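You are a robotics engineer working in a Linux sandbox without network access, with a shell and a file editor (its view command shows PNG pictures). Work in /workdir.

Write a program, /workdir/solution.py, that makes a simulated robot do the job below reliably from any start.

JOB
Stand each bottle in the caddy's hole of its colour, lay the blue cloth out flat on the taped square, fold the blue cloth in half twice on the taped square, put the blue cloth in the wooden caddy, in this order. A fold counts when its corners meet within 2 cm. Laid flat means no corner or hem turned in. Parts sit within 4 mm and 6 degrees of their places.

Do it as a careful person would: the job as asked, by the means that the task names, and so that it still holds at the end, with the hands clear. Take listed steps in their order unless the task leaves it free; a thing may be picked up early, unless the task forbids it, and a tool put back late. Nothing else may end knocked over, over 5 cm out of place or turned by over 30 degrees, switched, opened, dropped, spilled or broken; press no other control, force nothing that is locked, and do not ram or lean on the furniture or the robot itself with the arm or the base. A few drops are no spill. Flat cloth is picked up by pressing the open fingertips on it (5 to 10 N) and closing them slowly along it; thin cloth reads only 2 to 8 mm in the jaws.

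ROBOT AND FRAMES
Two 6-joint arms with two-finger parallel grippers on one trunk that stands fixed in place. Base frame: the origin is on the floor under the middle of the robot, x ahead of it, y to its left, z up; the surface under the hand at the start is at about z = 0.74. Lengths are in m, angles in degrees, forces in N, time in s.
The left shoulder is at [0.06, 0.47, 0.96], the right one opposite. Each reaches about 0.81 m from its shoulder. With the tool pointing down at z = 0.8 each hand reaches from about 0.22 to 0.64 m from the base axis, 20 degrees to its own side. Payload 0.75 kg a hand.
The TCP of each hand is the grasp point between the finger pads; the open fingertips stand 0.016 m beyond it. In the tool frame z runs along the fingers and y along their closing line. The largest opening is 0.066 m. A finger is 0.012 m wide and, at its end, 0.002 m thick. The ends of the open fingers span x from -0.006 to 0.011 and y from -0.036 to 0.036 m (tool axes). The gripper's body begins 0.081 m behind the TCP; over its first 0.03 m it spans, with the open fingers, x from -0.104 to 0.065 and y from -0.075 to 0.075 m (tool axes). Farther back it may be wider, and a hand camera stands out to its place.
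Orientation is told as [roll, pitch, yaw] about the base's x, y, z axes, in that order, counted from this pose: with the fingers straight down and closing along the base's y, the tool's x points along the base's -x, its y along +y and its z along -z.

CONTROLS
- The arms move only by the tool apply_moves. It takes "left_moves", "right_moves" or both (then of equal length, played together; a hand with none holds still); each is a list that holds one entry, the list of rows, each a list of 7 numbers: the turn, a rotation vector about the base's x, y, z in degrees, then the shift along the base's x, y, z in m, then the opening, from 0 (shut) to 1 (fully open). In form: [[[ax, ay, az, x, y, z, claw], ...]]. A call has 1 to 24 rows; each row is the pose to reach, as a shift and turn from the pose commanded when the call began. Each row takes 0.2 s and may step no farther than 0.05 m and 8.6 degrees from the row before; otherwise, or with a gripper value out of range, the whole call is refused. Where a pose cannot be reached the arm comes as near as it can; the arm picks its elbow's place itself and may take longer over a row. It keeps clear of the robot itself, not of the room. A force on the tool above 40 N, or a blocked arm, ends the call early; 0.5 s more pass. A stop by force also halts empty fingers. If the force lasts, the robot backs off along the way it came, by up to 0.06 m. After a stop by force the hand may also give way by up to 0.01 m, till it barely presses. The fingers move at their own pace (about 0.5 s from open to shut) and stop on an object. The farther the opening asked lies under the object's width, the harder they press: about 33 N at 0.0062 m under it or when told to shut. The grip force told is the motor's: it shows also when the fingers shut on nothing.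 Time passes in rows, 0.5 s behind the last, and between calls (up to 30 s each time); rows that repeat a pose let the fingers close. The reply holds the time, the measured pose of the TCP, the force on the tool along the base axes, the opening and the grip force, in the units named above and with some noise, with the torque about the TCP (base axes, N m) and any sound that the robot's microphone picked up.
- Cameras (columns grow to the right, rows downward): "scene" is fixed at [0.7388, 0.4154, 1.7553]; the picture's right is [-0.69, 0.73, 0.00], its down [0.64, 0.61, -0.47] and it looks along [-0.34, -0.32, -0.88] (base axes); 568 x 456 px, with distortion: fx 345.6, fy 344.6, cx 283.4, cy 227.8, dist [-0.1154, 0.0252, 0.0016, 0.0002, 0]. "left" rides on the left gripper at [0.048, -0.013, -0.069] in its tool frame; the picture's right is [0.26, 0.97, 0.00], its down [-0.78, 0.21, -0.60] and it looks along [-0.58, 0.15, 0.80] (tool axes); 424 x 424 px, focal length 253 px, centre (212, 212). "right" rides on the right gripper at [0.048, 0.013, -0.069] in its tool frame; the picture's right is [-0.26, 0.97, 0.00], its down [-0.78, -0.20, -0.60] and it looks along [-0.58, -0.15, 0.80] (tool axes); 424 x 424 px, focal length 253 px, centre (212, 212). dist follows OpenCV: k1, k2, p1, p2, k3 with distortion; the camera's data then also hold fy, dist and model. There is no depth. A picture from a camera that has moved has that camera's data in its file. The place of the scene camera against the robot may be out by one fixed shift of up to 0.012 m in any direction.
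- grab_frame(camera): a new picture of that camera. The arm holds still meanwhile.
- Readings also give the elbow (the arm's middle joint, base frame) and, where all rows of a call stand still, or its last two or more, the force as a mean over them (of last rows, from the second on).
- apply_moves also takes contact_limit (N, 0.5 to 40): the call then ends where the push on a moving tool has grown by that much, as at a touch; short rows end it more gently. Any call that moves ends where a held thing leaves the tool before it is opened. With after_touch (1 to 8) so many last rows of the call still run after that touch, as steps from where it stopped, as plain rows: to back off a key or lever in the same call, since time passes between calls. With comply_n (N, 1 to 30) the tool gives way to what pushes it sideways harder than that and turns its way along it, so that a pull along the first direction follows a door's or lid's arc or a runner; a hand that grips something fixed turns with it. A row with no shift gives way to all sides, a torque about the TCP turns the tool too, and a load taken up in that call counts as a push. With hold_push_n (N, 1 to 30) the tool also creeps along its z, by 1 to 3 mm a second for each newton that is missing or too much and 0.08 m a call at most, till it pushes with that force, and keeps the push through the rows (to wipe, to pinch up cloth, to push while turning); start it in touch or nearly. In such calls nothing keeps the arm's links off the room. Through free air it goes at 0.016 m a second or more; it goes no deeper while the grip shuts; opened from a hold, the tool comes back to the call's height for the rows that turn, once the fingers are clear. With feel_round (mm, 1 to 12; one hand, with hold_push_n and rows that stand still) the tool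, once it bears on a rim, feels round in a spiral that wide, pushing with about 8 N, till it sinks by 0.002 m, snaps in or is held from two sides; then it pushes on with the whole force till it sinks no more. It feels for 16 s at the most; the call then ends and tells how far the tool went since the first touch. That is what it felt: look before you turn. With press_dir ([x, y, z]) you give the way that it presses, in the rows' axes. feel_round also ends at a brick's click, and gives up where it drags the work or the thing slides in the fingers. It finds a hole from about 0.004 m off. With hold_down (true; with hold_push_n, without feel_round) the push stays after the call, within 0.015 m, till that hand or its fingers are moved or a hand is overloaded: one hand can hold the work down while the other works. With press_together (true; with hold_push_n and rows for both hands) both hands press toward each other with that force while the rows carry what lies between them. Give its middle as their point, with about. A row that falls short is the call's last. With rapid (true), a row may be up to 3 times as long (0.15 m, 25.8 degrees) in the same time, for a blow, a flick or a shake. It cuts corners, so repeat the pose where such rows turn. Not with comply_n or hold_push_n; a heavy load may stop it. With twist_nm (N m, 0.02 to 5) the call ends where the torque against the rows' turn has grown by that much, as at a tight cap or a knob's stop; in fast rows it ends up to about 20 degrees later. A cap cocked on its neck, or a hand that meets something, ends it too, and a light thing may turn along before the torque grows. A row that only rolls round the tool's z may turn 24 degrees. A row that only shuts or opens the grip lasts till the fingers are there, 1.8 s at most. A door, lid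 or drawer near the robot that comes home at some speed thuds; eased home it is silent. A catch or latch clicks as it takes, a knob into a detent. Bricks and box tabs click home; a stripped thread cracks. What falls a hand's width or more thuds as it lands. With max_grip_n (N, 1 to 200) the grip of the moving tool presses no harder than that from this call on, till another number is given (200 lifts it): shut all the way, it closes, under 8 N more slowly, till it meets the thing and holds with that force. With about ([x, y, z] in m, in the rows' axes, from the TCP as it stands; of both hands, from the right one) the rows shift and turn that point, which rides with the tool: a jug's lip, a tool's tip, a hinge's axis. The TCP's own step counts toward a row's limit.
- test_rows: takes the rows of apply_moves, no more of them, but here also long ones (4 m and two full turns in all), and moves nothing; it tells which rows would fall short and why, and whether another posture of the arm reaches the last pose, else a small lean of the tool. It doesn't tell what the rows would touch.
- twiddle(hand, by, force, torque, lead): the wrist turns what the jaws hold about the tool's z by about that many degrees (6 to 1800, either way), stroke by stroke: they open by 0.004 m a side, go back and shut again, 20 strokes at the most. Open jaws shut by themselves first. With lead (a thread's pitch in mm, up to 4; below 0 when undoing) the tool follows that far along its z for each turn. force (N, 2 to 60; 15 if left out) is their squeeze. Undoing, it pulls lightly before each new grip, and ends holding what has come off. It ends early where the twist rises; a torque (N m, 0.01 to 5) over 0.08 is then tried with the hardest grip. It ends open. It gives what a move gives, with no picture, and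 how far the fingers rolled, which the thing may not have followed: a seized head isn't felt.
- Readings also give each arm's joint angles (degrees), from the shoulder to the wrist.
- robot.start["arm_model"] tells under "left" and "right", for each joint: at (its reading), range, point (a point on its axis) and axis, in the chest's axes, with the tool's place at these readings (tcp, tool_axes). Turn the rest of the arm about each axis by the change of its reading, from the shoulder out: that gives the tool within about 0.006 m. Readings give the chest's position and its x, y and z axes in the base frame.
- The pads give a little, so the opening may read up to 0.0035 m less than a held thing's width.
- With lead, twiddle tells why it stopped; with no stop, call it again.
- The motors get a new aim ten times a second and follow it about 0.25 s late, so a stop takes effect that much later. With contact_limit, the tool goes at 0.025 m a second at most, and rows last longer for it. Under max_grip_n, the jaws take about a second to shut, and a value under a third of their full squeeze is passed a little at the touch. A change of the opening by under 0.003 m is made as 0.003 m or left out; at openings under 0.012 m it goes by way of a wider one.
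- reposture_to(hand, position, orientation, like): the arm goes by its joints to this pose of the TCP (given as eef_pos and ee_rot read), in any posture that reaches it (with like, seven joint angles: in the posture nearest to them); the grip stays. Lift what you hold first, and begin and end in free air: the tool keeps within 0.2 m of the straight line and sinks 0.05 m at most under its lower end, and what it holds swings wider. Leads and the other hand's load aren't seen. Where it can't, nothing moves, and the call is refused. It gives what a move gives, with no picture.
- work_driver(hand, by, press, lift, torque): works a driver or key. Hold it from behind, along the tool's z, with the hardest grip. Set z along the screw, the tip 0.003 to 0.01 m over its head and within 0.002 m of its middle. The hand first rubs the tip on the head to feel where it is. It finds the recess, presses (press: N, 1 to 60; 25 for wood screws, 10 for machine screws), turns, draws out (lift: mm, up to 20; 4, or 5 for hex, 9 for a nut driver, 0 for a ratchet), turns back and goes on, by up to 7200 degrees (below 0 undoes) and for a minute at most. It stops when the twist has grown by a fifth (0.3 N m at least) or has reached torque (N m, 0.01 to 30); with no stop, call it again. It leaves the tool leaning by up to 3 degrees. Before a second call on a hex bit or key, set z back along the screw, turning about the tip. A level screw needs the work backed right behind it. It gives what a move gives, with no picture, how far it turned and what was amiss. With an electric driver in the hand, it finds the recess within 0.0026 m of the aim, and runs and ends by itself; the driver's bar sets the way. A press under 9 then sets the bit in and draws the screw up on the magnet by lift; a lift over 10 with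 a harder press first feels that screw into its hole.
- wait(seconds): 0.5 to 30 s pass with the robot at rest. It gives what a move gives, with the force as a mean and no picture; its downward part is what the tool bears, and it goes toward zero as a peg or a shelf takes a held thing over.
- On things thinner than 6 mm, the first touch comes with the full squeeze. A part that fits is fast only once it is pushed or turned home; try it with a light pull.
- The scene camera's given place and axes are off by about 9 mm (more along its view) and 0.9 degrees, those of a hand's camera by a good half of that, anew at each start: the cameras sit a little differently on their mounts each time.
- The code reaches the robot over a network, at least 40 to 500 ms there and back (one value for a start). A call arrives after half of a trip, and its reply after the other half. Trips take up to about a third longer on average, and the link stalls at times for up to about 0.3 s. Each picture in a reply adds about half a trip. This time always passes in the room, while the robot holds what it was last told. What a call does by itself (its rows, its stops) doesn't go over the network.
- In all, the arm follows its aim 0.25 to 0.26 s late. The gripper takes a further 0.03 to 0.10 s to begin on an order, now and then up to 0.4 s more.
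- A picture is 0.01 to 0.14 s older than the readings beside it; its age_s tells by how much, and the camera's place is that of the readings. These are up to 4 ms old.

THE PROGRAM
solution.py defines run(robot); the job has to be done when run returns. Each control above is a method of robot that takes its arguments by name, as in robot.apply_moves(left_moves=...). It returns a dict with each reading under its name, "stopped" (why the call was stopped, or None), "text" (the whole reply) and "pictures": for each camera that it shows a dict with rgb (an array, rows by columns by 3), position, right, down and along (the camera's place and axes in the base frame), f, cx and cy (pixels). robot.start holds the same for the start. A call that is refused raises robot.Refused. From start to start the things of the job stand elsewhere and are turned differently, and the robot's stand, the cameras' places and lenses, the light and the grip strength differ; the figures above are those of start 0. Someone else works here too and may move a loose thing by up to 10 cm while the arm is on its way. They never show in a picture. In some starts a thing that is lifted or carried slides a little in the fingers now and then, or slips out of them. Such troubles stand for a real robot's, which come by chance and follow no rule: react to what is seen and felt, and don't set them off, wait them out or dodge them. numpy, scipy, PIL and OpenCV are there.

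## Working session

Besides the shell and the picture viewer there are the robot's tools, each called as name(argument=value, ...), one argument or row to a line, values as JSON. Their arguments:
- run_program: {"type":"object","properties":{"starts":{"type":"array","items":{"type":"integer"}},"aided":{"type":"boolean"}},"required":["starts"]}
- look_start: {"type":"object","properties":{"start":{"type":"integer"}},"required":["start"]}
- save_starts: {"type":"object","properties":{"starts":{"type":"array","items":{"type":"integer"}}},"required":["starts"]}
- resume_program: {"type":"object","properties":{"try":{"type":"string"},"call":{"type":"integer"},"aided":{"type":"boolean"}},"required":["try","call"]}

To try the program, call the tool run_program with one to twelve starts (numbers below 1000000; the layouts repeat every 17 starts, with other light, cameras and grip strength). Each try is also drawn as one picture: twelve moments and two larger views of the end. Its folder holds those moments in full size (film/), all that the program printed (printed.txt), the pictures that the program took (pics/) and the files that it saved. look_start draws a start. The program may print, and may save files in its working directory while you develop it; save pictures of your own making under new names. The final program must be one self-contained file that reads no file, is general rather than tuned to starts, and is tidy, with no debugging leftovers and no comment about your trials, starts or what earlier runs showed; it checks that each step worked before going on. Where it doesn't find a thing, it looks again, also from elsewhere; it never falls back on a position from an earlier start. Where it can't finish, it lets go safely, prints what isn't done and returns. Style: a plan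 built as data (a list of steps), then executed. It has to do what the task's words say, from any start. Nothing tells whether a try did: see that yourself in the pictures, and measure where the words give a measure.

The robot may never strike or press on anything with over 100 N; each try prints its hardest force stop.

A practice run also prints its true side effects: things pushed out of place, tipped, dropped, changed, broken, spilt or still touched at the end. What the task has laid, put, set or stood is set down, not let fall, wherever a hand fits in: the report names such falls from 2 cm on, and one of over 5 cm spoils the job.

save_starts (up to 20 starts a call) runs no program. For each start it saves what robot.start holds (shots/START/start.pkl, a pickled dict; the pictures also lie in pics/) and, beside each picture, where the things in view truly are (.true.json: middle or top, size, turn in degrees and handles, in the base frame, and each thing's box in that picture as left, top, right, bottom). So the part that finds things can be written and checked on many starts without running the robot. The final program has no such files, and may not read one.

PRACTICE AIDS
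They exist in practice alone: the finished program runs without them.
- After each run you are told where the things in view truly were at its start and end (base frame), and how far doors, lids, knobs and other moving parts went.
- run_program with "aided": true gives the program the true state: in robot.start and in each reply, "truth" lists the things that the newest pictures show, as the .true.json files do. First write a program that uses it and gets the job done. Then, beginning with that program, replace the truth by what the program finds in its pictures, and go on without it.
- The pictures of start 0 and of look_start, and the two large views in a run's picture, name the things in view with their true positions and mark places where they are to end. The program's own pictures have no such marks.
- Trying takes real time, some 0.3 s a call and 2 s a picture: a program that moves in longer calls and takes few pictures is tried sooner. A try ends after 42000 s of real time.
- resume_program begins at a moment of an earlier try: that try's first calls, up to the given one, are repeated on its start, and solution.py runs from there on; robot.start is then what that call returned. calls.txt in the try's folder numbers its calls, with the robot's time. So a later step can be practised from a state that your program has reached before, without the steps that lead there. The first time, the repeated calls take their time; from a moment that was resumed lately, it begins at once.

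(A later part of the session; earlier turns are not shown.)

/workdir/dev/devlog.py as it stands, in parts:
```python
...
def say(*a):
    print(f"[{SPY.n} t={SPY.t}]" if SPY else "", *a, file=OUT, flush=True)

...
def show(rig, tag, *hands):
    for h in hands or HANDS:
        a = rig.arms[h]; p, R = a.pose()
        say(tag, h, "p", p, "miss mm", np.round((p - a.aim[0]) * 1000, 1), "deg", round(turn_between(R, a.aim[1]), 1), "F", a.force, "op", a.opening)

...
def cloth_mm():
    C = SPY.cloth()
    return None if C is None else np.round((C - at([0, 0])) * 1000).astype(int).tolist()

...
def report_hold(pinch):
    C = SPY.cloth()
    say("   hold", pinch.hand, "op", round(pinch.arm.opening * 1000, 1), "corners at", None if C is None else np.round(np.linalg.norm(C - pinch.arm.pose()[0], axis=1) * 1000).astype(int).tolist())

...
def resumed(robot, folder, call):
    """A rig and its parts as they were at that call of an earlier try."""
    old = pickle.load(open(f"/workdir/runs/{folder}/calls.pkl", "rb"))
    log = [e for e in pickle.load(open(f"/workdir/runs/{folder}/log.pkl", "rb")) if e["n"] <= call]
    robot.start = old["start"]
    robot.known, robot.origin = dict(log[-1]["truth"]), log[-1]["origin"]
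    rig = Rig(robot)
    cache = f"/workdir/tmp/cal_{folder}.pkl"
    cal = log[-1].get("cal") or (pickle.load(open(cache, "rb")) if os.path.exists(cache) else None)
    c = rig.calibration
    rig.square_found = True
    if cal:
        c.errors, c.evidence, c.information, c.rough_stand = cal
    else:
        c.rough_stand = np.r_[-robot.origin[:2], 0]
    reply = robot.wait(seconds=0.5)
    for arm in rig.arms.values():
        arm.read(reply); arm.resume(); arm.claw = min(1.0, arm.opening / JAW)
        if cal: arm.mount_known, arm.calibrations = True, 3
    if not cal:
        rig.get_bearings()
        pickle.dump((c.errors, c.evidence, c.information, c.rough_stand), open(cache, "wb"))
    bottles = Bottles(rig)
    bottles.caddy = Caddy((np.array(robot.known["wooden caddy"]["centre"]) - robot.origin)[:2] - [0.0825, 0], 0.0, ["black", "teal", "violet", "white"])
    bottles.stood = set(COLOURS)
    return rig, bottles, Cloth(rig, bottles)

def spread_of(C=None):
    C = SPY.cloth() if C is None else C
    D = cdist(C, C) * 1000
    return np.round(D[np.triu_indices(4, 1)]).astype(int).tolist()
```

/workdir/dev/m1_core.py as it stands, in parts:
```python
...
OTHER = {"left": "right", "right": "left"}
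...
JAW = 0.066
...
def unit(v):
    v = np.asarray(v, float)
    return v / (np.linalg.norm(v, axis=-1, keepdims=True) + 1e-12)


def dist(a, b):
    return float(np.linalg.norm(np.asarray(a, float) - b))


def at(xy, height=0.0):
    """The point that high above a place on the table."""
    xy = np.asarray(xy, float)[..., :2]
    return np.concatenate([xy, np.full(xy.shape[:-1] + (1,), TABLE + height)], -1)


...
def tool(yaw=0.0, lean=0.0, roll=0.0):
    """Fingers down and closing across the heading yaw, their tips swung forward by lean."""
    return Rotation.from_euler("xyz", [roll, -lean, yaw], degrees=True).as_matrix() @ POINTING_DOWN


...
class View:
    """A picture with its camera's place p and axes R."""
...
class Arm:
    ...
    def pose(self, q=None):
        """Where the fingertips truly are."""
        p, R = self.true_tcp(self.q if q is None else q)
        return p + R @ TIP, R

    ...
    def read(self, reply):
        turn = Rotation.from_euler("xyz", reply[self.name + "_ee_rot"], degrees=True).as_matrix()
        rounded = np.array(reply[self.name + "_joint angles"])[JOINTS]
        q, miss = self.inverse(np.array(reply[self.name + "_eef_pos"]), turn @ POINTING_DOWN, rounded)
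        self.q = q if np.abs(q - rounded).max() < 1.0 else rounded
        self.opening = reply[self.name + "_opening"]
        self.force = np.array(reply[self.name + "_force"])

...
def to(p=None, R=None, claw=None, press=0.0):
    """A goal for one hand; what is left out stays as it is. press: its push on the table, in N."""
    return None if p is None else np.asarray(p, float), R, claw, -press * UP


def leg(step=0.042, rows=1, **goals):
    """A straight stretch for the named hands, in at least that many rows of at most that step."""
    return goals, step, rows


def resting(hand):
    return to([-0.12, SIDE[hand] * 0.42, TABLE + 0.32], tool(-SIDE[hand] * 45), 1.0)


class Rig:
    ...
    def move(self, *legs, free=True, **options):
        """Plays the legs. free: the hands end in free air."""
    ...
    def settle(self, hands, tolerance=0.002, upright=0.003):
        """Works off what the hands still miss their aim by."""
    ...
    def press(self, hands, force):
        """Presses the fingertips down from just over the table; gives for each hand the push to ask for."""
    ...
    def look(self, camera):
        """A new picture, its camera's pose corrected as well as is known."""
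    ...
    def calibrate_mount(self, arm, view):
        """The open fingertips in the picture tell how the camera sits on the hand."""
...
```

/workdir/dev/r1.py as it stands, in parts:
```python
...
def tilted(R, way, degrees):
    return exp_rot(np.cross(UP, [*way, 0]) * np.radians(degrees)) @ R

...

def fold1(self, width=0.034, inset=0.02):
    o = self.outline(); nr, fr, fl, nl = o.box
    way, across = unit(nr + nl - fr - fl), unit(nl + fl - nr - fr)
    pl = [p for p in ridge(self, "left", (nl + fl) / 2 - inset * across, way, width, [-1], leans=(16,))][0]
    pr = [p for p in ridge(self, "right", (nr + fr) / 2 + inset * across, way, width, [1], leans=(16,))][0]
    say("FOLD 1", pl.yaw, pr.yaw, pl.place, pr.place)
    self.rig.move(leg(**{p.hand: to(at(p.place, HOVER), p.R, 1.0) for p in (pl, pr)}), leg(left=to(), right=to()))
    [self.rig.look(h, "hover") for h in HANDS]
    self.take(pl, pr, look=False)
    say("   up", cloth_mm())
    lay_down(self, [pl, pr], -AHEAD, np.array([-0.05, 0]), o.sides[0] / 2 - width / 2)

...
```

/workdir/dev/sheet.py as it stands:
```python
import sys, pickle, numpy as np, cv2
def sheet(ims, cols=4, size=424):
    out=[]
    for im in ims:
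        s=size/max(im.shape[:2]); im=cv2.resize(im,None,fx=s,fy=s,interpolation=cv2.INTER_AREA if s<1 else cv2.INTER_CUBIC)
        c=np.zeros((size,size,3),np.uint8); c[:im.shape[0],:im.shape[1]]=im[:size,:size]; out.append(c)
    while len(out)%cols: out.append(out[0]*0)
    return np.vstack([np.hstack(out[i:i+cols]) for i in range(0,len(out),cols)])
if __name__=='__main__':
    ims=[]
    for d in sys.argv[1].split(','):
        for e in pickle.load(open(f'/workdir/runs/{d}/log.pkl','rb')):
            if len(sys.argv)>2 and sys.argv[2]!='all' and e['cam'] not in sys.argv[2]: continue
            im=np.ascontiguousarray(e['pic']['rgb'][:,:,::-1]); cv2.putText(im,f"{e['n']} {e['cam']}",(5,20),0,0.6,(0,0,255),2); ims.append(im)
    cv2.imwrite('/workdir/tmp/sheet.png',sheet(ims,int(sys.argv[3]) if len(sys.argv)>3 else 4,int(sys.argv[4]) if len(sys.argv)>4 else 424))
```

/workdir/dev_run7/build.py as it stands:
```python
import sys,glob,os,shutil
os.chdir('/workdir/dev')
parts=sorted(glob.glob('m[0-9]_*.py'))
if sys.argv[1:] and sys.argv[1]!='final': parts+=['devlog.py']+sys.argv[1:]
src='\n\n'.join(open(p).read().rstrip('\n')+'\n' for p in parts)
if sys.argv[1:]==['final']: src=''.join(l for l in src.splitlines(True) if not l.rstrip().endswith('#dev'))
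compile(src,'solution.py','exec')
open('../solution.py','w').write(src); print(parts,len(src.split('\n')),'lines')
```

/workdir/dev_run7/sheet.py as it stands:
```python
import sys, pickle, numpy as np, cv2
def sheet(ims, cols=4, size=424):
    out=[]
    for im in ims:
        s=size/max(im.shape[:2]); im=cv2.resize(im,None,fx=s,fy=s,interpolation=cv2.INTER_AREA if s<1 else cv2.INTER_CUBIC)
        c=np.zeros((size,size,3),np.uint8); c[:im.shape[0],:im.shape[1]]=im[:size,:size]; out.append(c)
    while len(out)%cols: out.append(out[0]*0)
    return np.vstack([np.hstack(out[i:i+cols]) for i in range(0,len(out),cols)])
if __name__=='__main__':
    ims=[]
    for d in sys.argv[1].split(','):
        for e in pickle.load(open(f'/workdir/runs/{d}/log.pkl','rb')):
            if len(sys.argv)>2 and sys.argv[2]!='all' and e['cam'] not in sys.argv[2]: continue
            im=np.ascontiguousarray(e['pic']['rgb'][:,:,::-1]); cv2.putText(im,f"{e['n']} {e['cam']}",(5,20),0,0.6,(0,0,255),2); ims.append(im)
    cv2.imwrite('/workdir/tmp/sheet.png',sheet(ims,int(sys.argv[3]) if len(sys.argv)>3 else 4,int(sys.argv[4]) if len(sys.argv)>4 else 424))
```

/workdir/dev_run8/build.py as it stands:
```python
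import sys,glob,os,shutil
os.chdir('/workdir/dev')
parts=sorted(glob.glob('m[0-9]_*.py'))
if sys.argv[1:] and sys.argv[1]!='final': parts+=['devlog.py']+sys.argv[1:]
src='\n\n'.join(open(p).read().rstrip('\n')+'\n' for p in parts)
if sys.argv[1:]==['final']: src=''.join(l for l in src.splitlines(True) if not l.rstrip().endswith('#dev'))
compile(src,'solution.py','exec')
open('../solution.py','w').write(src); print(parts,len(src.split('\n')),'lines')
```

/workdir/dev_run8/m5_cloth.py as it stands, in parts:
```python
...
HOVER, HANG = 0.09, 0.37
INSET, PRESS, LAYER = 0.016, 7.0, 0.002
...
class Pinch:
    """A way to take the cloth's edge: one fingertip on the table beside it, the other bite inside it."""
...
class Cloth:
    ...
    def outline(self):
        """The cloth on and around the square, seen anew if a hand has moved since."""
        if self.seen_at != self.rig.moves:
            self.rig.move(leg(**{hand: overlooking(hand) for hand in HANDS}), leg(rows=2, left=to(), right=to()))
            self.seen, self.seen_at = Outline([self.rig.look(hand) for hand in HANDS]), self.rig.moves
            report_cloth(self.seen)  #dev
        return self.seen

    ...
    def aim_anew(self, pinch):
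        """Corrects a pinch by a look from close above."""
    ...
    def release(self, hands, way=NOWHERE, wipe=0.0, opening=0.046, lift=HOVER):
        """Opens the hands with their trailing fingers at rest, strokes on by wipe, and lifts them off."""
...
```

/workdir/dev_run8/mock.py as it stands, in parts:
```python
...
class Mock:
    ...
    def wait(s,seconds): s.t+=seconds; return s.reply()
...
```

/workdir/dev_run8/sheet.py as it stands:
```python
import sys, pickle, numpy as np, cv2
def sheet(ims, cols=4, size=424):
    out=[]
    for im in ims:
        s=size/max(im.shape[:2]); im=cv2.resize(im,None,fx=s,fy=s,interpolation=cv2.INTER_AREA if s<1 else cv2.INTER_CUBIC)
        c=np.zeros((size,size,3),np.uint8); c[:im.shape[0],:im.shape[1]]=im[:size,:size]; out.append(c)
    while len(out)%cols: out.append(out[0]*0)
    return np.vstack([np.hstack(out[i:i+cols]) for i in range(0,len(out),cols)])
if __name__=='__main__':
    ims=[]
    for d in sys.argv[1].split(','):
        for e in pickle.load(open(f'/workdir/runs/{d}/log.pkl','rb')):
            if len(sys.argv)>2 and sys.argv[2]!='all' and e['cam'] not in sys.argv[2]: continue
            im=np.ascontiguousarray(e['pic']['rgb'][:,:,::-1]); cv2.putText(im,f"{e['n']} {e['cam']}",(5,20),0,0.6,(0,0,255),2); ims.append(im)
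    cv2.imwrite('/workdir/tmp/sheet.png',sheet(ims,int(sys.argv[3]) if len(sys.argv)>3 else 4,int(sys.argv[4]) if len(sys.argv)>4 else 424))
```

```bash
cd /workdir; cat > dev/o.sh <<'E'
#!/bin/bash
# o.sh folder [grep -v pattern]
grep -v "${2:-settle\|press}" /workdir/runs/$1/out.txt | sed -e 's/ t=[0-9.]*//; s/, /,/g; s/array//g; s/  */ /g; s/the commanded pose is now the measured one//; s/(the readings are from after the stop)//; s/lay the cloth flat on the square//' | grep -v "\['stop" | cut -c1-220
E
chmod +x dev/o.sh; dev/o.sh 009_start12; python3 dev/dl.py 9 12 surveyl:plan,down,up,hang:zoom,hangr,set,off 6 280
```

```text
[12] calibrated [(4,False),(4,False)] [-0.4325 0.0063 0. ]
[16] SURVEY open 1.0 [[-150,-126,1],[-117,149,4],[133,114,1],[104,-147,8]] area 0.97 [[256,275],-6,[3,7,12,6]]
[16] FOLD 1 263.9113391041579 83.91133910415789 [0.0051 0.115 ] [-0.0198 -0.1183]
[26] shut left lean 16 off [ 1.9 -2.5] slid out -0.8 F [-5.2 4.4 10.2]
[26] shut right lean 16 off [2.9 1.7] slid out -1.4 F [-3.8 -4.3 10.7]
[28] hold left op 1.5 corners at [275,112,122,273]
[29] hold right op 2.2 corners at [113,276,273,106]
[29] up [[-125,-127,1],[-96,150,4],[128,118,1],[85,-148,8]]
[32] hang [[86,-141,22],[74,134,17],[84,135,18],[106,-133,26]] [275,276,22,10,269,269]
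[34] set [[57,-140,1],[57,135,1],[66,135,1],[54,-136,9]] [275,275,9,9,271,271]
[37] off [[57,-140,1],[58,135,1],[66,134,1],[56,-136,9]] [275,274,9,8,271,270]
[40] SURVEY open 0.52 [[57,-140,1],[58,135,1],[66,134,1],[56,-136,9]] area 0.49 [[129,277],-3,[8,5,10,12]]
[40] [275,274,9,8,271,270]
[40] FOLD 2 -2.993004984450934 16 [0.0028 0.001 ]
[47] shut right lean 16 off [2.4 0.5] slid out 0.4 F [-0.2 1.1 10.5]
[49] hold right op 2.2 corners at [141,144,128,121]
[49] up [[29,-140,1],[59,132,1],[80,103,1],[26,-121,9]]
[52] hang [[-30,12,1],[35,86,1],[20,83,27],[17,54,24]] [98,91,67,30,43,29]
[54] set [[-35,5,1],[-3,110,1],[20,50,15],[7,29,1]] [110,72,48,66,82,28]
[56] off [[-35,5,1],[-4,111,1],[20,51,14],[7,29,1]] [110,73,48,66,83,29]
[59] SURVEY open 0.3 [[-35,5,1],[-4,111,1],[20,51,14],[7,29,1]] area 0.25 [[143,182],45,[45,53,4,24]]
[59] [110,73,48,66,83,29]
[59] real seconds 529
```

View /workdir/tmp/sheet.png

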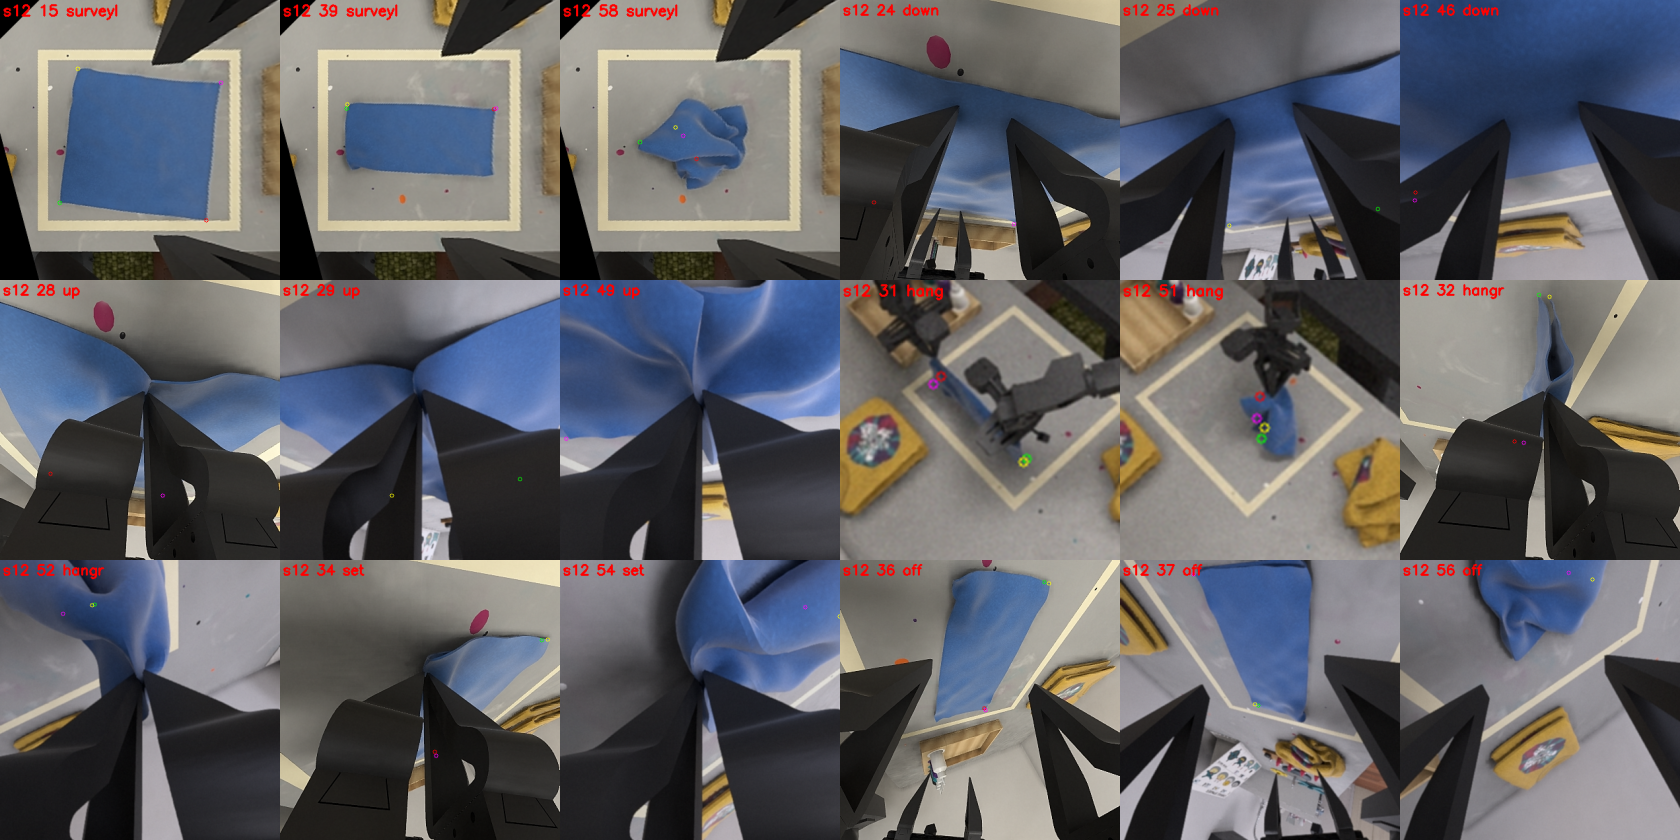

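```bash
cd /workdir/dev; tail -3 ../runs/009_start12/calls.txt; python3 - <<'E'
s=open('r1.py').read()
s=s.replace("def fold1(self, width=0.034, inset=0.02):","def fold1(self, width=0.034, inset=0.02, end=(-0.13, 0.015)):").replace("np.array([-0.05, 0])","np.array(end)")
s+='''
def sweep(self, hand, edge, outward, bite, sense, lean, thick=0.0028, margin=0.007, most=14, follow=1.0):
    rig, arm = self.rig, self.arms[hand]
    p = Pinch(arm, edge, outward, bite, sense, lean, 2)
    p.opening = bite + margin
    def R(opening):
        return tilted(tool(p.yaw, lean), outward, min(most, np.degrees(np.arctan2(thick, opening))))
    p.R = R(p.opening)
    rig.move(leg(**{hand: to(at(p.place, HOVER), p.R, 1.0)}), leg(**{hand: to()}))
    self.aim_anew(p)
    goal = lambda h: {hand: to(at(p.place, thick / 2 + h), p.R, p.opening / JAW)}
    rig.move(leg(0.03, **goal(0.025)), leg(0.01, **goal(0.012)))
    rig.settle([hand], 0.002)
    rig.move(leg(0.006, **goal(0.0)), free=False)
    push = rig.press([hand], PRESS)[hand]
    p.start = arm.pose()[0][:2]
    rig.look(hand, "down"); show(rig, "down", hand)
    legs = [leg(**{hand: to(at(p.place - follow * outward * (p.opening - w) / 2, thick / 2), R(w), w / JAW, push)}) for w in np.linspace(p.opening, 0, 8)[1:]]
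    for legs in (legs, legs[-1:], legs[-1:]):
        with suppress(Stopped):
            rig.move(*legs, leg(rows=2, **{hand: to(press=push)}), free=False, max_grip_n=200)
            break
    p.grip = arm.pose()[0][:2]
    say("   shut", hand, "off", np.round((p.start - p.place) * 1000, 1), "slid out", round((p.grip - p.start) @ outward * 1000, 1), "F", arm.force, arm.opening)
    rig.look(hand, "shut"); say("   shut", cloth_mm())
    rig.move(leg(0.012, rows=2, **{hand: to(at(p.grip - 0.005 * outward, 0.03), tool(p.yaw, lean))}))
    rig.look(hand, "up"); report_hold(p)
    return p

def fold2e(self, bite=0.026, share=0.55, lean=24, hand="left", tilt=0, short=0.004, **more):
    rig = self.rig
    o = self.outline(); nr, fr, fl, nl = o.box
    edge, target = nl + share * (fl - nl), nr + share * (fr - nr)
    outward = unit(edge - target)
    say("FOLD 2", edge, target)
    other = OTHER[hand]
    rig.move(leg(**{other: resting(other)}))
    p = sweep(self, hand, edge, outward, bite, 1, lean, **more)
    end = target + outward * (bite - short)
    rise = dist(p.grip, end) / 2
    st = lambda s, h, t=0: leg(0.02, **{hand: to(at(p.grip + s * (end - p.grip), h), tilted(tool(p.yaw, lean), -outward, t))})
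    rig.move(st(0.2, 0.55 * rise), st(0.5, 0.88 * rise), st(0.75, 0.62 * rise, tilt / 2))
    rig.look(hand, "arc"); say("   arc", cloth_mm())
    rig.move(st(0.94, 0.035, tilt), st(0.96, 0.028, tilt))
    if hand == "left":
        rig.move(leg(right=to(at([0.1, -0.25], 0.28), tool(90))), leg(right=to(at([0.12, -0.14], 0.2), tool(165))), leg(right=to()))
        rig.look("right", "watch")
    rig.look(hand, "near"); say("   near", cloth_mm())
    rig.settle([hand], 0.003, 0.003)
    rig.move(leg(0.008, **{hand: to(at(end, 0.012))}), free=False)
    rig.look(hand, "set"); show(rig, "set", hand); say("   set", cloth_mm(), spread_of())
    if hand == "left": rig.look("right", "watch")
    self.release([hand], -outward, 0.0, 0.03)
    rig.look(hand, "off"); say("   off", cloth_mm(), spread_of())
    if hand == "left":
        rig.look("right", "watch")
        rig.move(leg(right=to(at([0.1, -0.25], 0.28), tool(90))))
'''
open('r1.py','w').write(s)
E
cat > r1a.py <<'E'
@harness
def run(robot):
    rig, bottles, cloth = resumed(robot, "008_start12", 176)
    fold1(cloth)
    cloth.outline(); say(spread_of())
    fold2e(cloth)
    cloth.outline(); say(spread_of())
E
python3 - <<'E'
# the calibration cached by the first resume lacks the finger fit: redo it from the early pictures of that try
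import pickle,os
os.remove('/workdir/tmp/cal_008_start12.pkl')
s=open('/workdir/dev/devlog.py').read()
s=s.replace("""    reply = robot.wait(seconds=0.5)
""","""        for hand, arm in rig.arms.items():
            rig.calibrate_mount(arm, View(old["start"]["pictures"][hand]))
    reply = robot.wait(seconds=0.5)
""")
open('/workdir/dev/devlog.py','w').write(s)
E
python3 build.py r1.py r1a.py
```

```text
233 316.2 s apply_moves
234 316.3 s grab_frame
235 316.4 s grab_frame
['m1_core.py', 'm2_see_bottles.py', 'm3_see_cloth.py', 'm4_bottles.py', 'm5_cloth.py', 'm6_plan.py', 'devlog.py', 'r1.py', 'r1a.py'] 2086 lines
```

resume_program(
  try="008_start12",
  call=176,
  aided=true,
)

```text
start 12: the program ran to its end; ended at 318 s after 67 calls; force stops 0; side effects: none; picture: runs/010_start12/film.png
truly, at the start (base frame, m): white squeeze bottle middle [0.323, -0.564, 0.794], turned -179.0 degrees; violet squeeze bottle middle [0.273, -0.246, 0.794], turned -94.0 degrees; teal squeeze bottle middle [0.274, -0.399, 0.794], turned -169.0 degrees; black squeeze bottle middle [0.286, -0.313, 0.794], turned 179.0 degrees; blue cloth middle [0.593, 0.301, 0.752], its own corners [[0.635, 0.321, 0.741], [0.625, 0.212, 0.741], [0.561, 0.204, 0.746], [0.503, 0.41, 0.741]], 47% lying open; taped square top [0.432, 0.0, 0.74], turned -90.0 degrees; wooden caddy top [0.475, -0.35, 0.745], turned -90.0 degrees; wooden caddy middle [0.447, -0.35, 0.756], turned -90.0 degrees; yellow t-shirt middle [0.367, 0.338, 0.762], its own corners (two of the hem, then the upper outer ends) [[0.344, 0.389, 0.743], [0.373, 0.334, 0.742], [0.305, 0.306, 0.741], [0.482, 0.382, 0.741]], the middle of its top edge [0.402, 0.293, 0.742], 22% lying open; folded yellow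 t-shirt middle [0.755, -0.113, 0.771], turned -89.0 degrees; folded yellow t-shirt middle [0.753, -0.11, 0.75], turned -91.0 degrees
truly, at the end (base frame, m): white squeeze bottle middle [0.363, -0.266, 0.799], turned -106.0 degrees; violet squeeze bottle middle [0.363, -0.323, 0.799], turned -64.0 degrees; teal squeeze bottle middle [0.364, -0.379, 0.799], turned -140.0 degrees; black squeeze bottle middle [0.364, -0.434, 0.799], turned -178.0 degrees; blue cloth middle [0.349, -0.034, 0.747], its own corners [[0.405, -0.101, 0.741], [0.391, 0.033, 0.741], [0.409, -0.1, 0.748], [0.412, -0.115, 0.748]], 30% lying open; taped square top [0.432, 0.0, 0.74], turned -90.0 degrees; wooden caddy top [0.475, -0.35, 0.745], turned -90.0 degrees; yellow t-shirt middle [0.367, 0.338, 0.762], its own corners (two of the hem, then the upper outer ends) [[0.344, 0.389, 0.743], [0.373, 0.334, 0.742], [0.305, 0.306, 0.741], [0.482, 0.382, 0.741]], the middle of its top edge [0.402, 0.293, 0.742], 22% lying open; wooden caddy middle [0.447, -0.35, 0.756], turned -90.0 degrees
```

```bash
cd /workdir; dev/o.sh 010_start12; python3 dev/dl.py 10 12 surveyl:plan,down,shut,up,arc,near,watch,set,off 6 280
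```

```text
[12] calibrated [(4,np.True_),(4,np.True_)] [-0.4312 0.0056 0. ]
[16] SURVEY open 1.0 [[-150,-126,1],[-117,149,4],[133,114,1],[104,-147,8]] area 0.97 [[256,275],-6,[3,7,11,6]]
[16] FOLD 1 263.86521073734787 83.86521073734787 [0.0051 0.1149] [-0.0199 -0.1183]
[25] shut left lean 16 off [ 1.4 -1.2] slid out -0.1 F [-0.1 0. 14.5]
[25] shut right lean 16 off [2.1 2.2] slid out -2.1 F [-3.2 -2.5 9.9]
[27] hold left op 1.5 corners at [275,110,117,270]
[28] hold right op 2.2 corners at [107,273,272,105]
[28] up [[-119,-131,1],[-98,144,4],[121,119,1],[85,-145,7]]
[31] hang [[-1,-118,23],[2,140,24],[20,147,13],[21,-119,26]] [258,266,22,22,260,266]
[32] ["left hand out of reach,approached as far as the arm can: row 17 (row 17: the arm would meet the robot's body; short by 0.012 m and 1.0 degrees)"]
[33] set [[-29,-107,1],[-91,128,1],[-7,148,1],[-25,-122,6]] [243,256,16,86,259,271]
[36] off [[-27,-104,1],[-92,128,1],[-6,150,1],[-22,-118,6]] [241,255,16,89,256,269]
[39] SURVEY open 0.51 [[-27,-104,1],[-92,128,1],[-6,150,1],[-22,-118,6]] area 0.47 [[140,272],-2,[18,10,7,27]]
[39] [241,255,16,89,256,269]
[39] FOLD 2 [-0.0668 0.154 ] [-0.0762 -0.1176]
[42] edge shift left [np.float64(-2.0816681711721685e-17)]
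[47] down left p [-0.0667 0.1427 0.7421] miss mm [ 0.4 -1.8 0.7] deg 0.3 F [-4.5 5.6 10.9] op 0.0332
[48] shut left off [ 0.5 -1.7] slid out -15.3 F [-2.1 5.5 6.7] 0.0015
[49] shut [[-27,-103,1],[-92,121,1],[-24,144,14],[-21,-117,7]]
[51] hold left op 1.5 corners at [230,36,53,244]
[53] arc [[-27,-103,1],[-36,74,1],[-20,-54,60],[-20,-117,6]]
[57] near [[-26,-103,1],[-36,31,1],[-23,-93,15],[-19,-117,6]]
[59] set left p [-0.0748 -0.0947 0.7512] miss mm [ 0.7 0.9 -0.8] deg 5.4 F [-0.5 1.4 2.3] op 0.0015
[59] set [[-28,-101,1],[-42,32,1],[-24,-99,7],[-22,-115,9]] [134,7,17,132,149,16]
[62] off [[-27,-101,1],[-41,33,1],[-23,-100,8],[-20,-115,8]] [135,8,17,134,150,15]
[67] SURVEY open 0.3 [[-27,-101,1],[-41,33,1],[-23,-100,8],[-20,-115,8]] area 0.28 [[140,176],0,[16,8,35,41]]
[67] [135,8,17,134,150,15]
[67] real seconds 378
```

View /workdir/tmp/sheet.png

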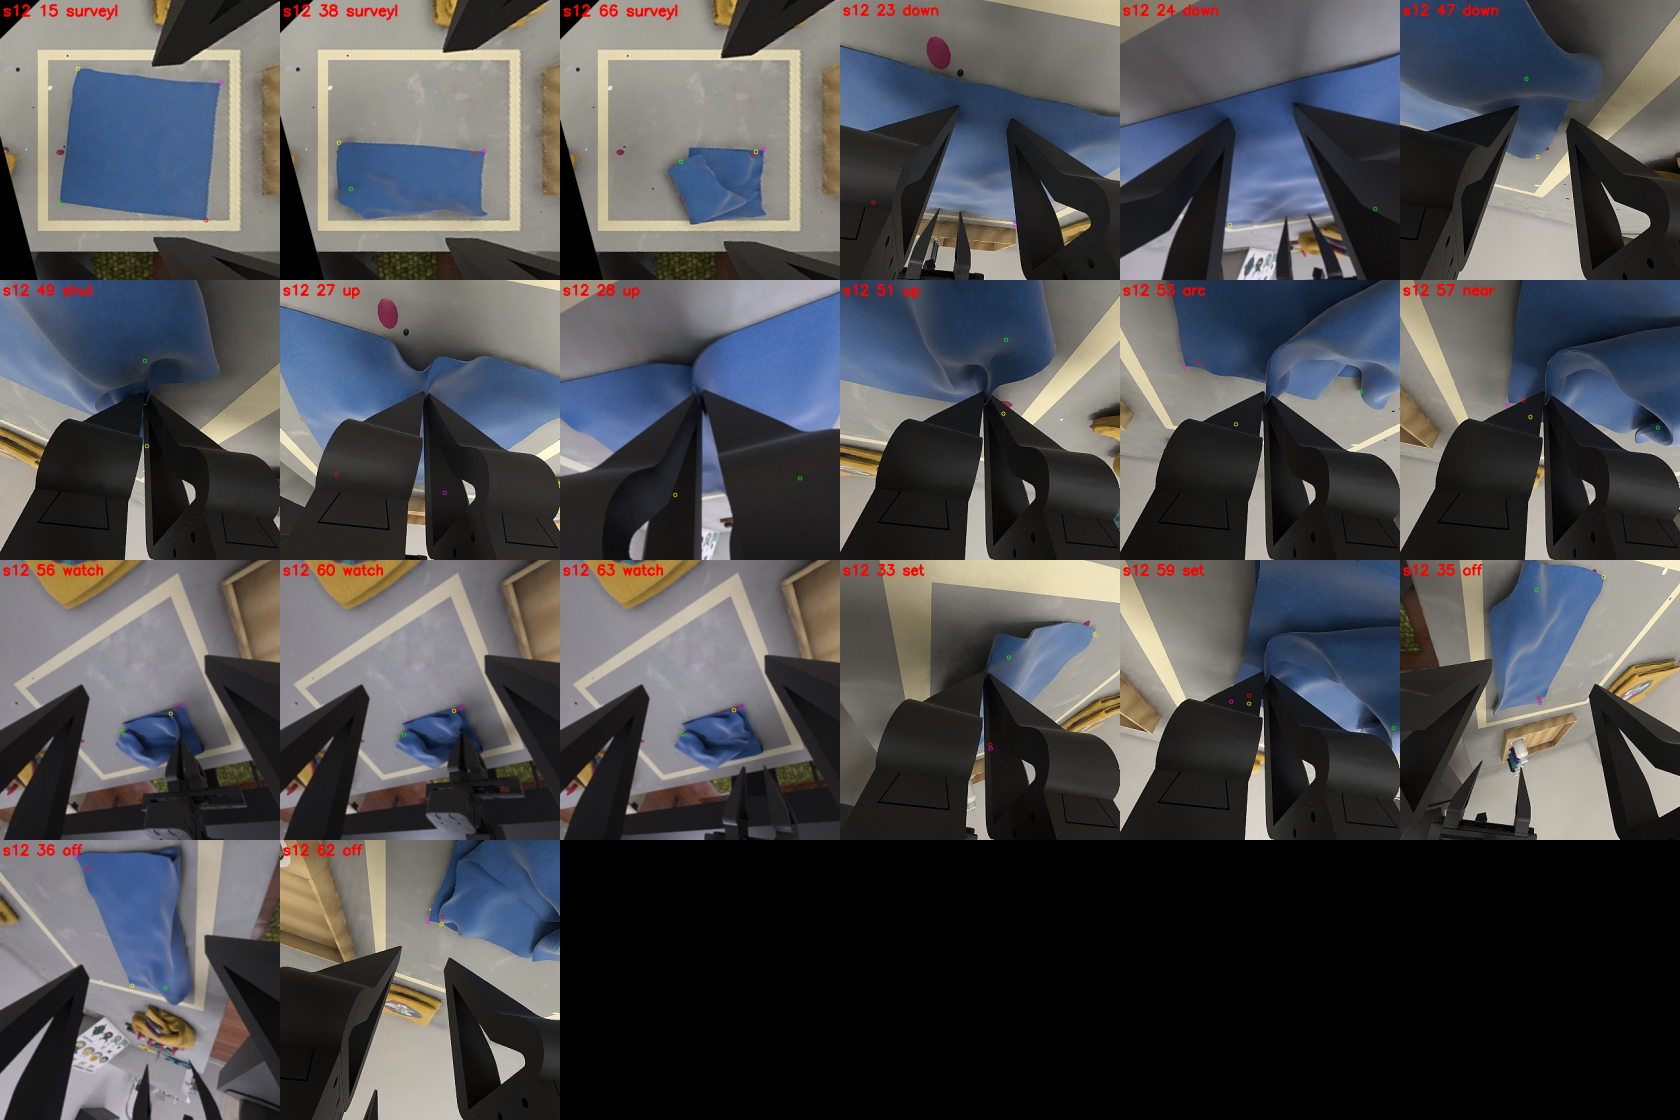

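```bash
cd /workdir; ls dev; wc -l dev/m*.py
```

```text
build.py
cam.py
devlog.py
dl.py
e1.py
e2.py
e5.py
e6.py
e7.py
e8.py
kin.py
lib0.py
m1_core.py
m2_see_bottles.py
m3_see_cloth.py
m4_bottles.py
m5_cloth.py
m6_plan.py
mock.py
o.sh
old
r1.py
r1a.py
sheet.py
t1.py
t10.py
t11.py
t12.py
t13.py
t14.py
t15.py
t16.py
t17.py
t18.py
t19.py
t2.py
t20.py
t21.py
t22.py
t23.py
t24.py
t25.py
t26.py
t27.py
t28.py
t29.py
t3.py
t30.py
t31.py
t32.py
t33.py
t34.py
t35.py
t36.py
t4.py
t5.py
t6.py
t7.py
t8.py
t9.py
x0.py
  711 dev/m1_core.py
  284 dev/m2_see_bottles.py
  123 dev/m3_see_cloth.py
  183 dev/m4_bottles.py
  464 dev/m5_cloth.py
   63 dev/m6_plan.py
   75 dev/mock.py
 1903 total
```

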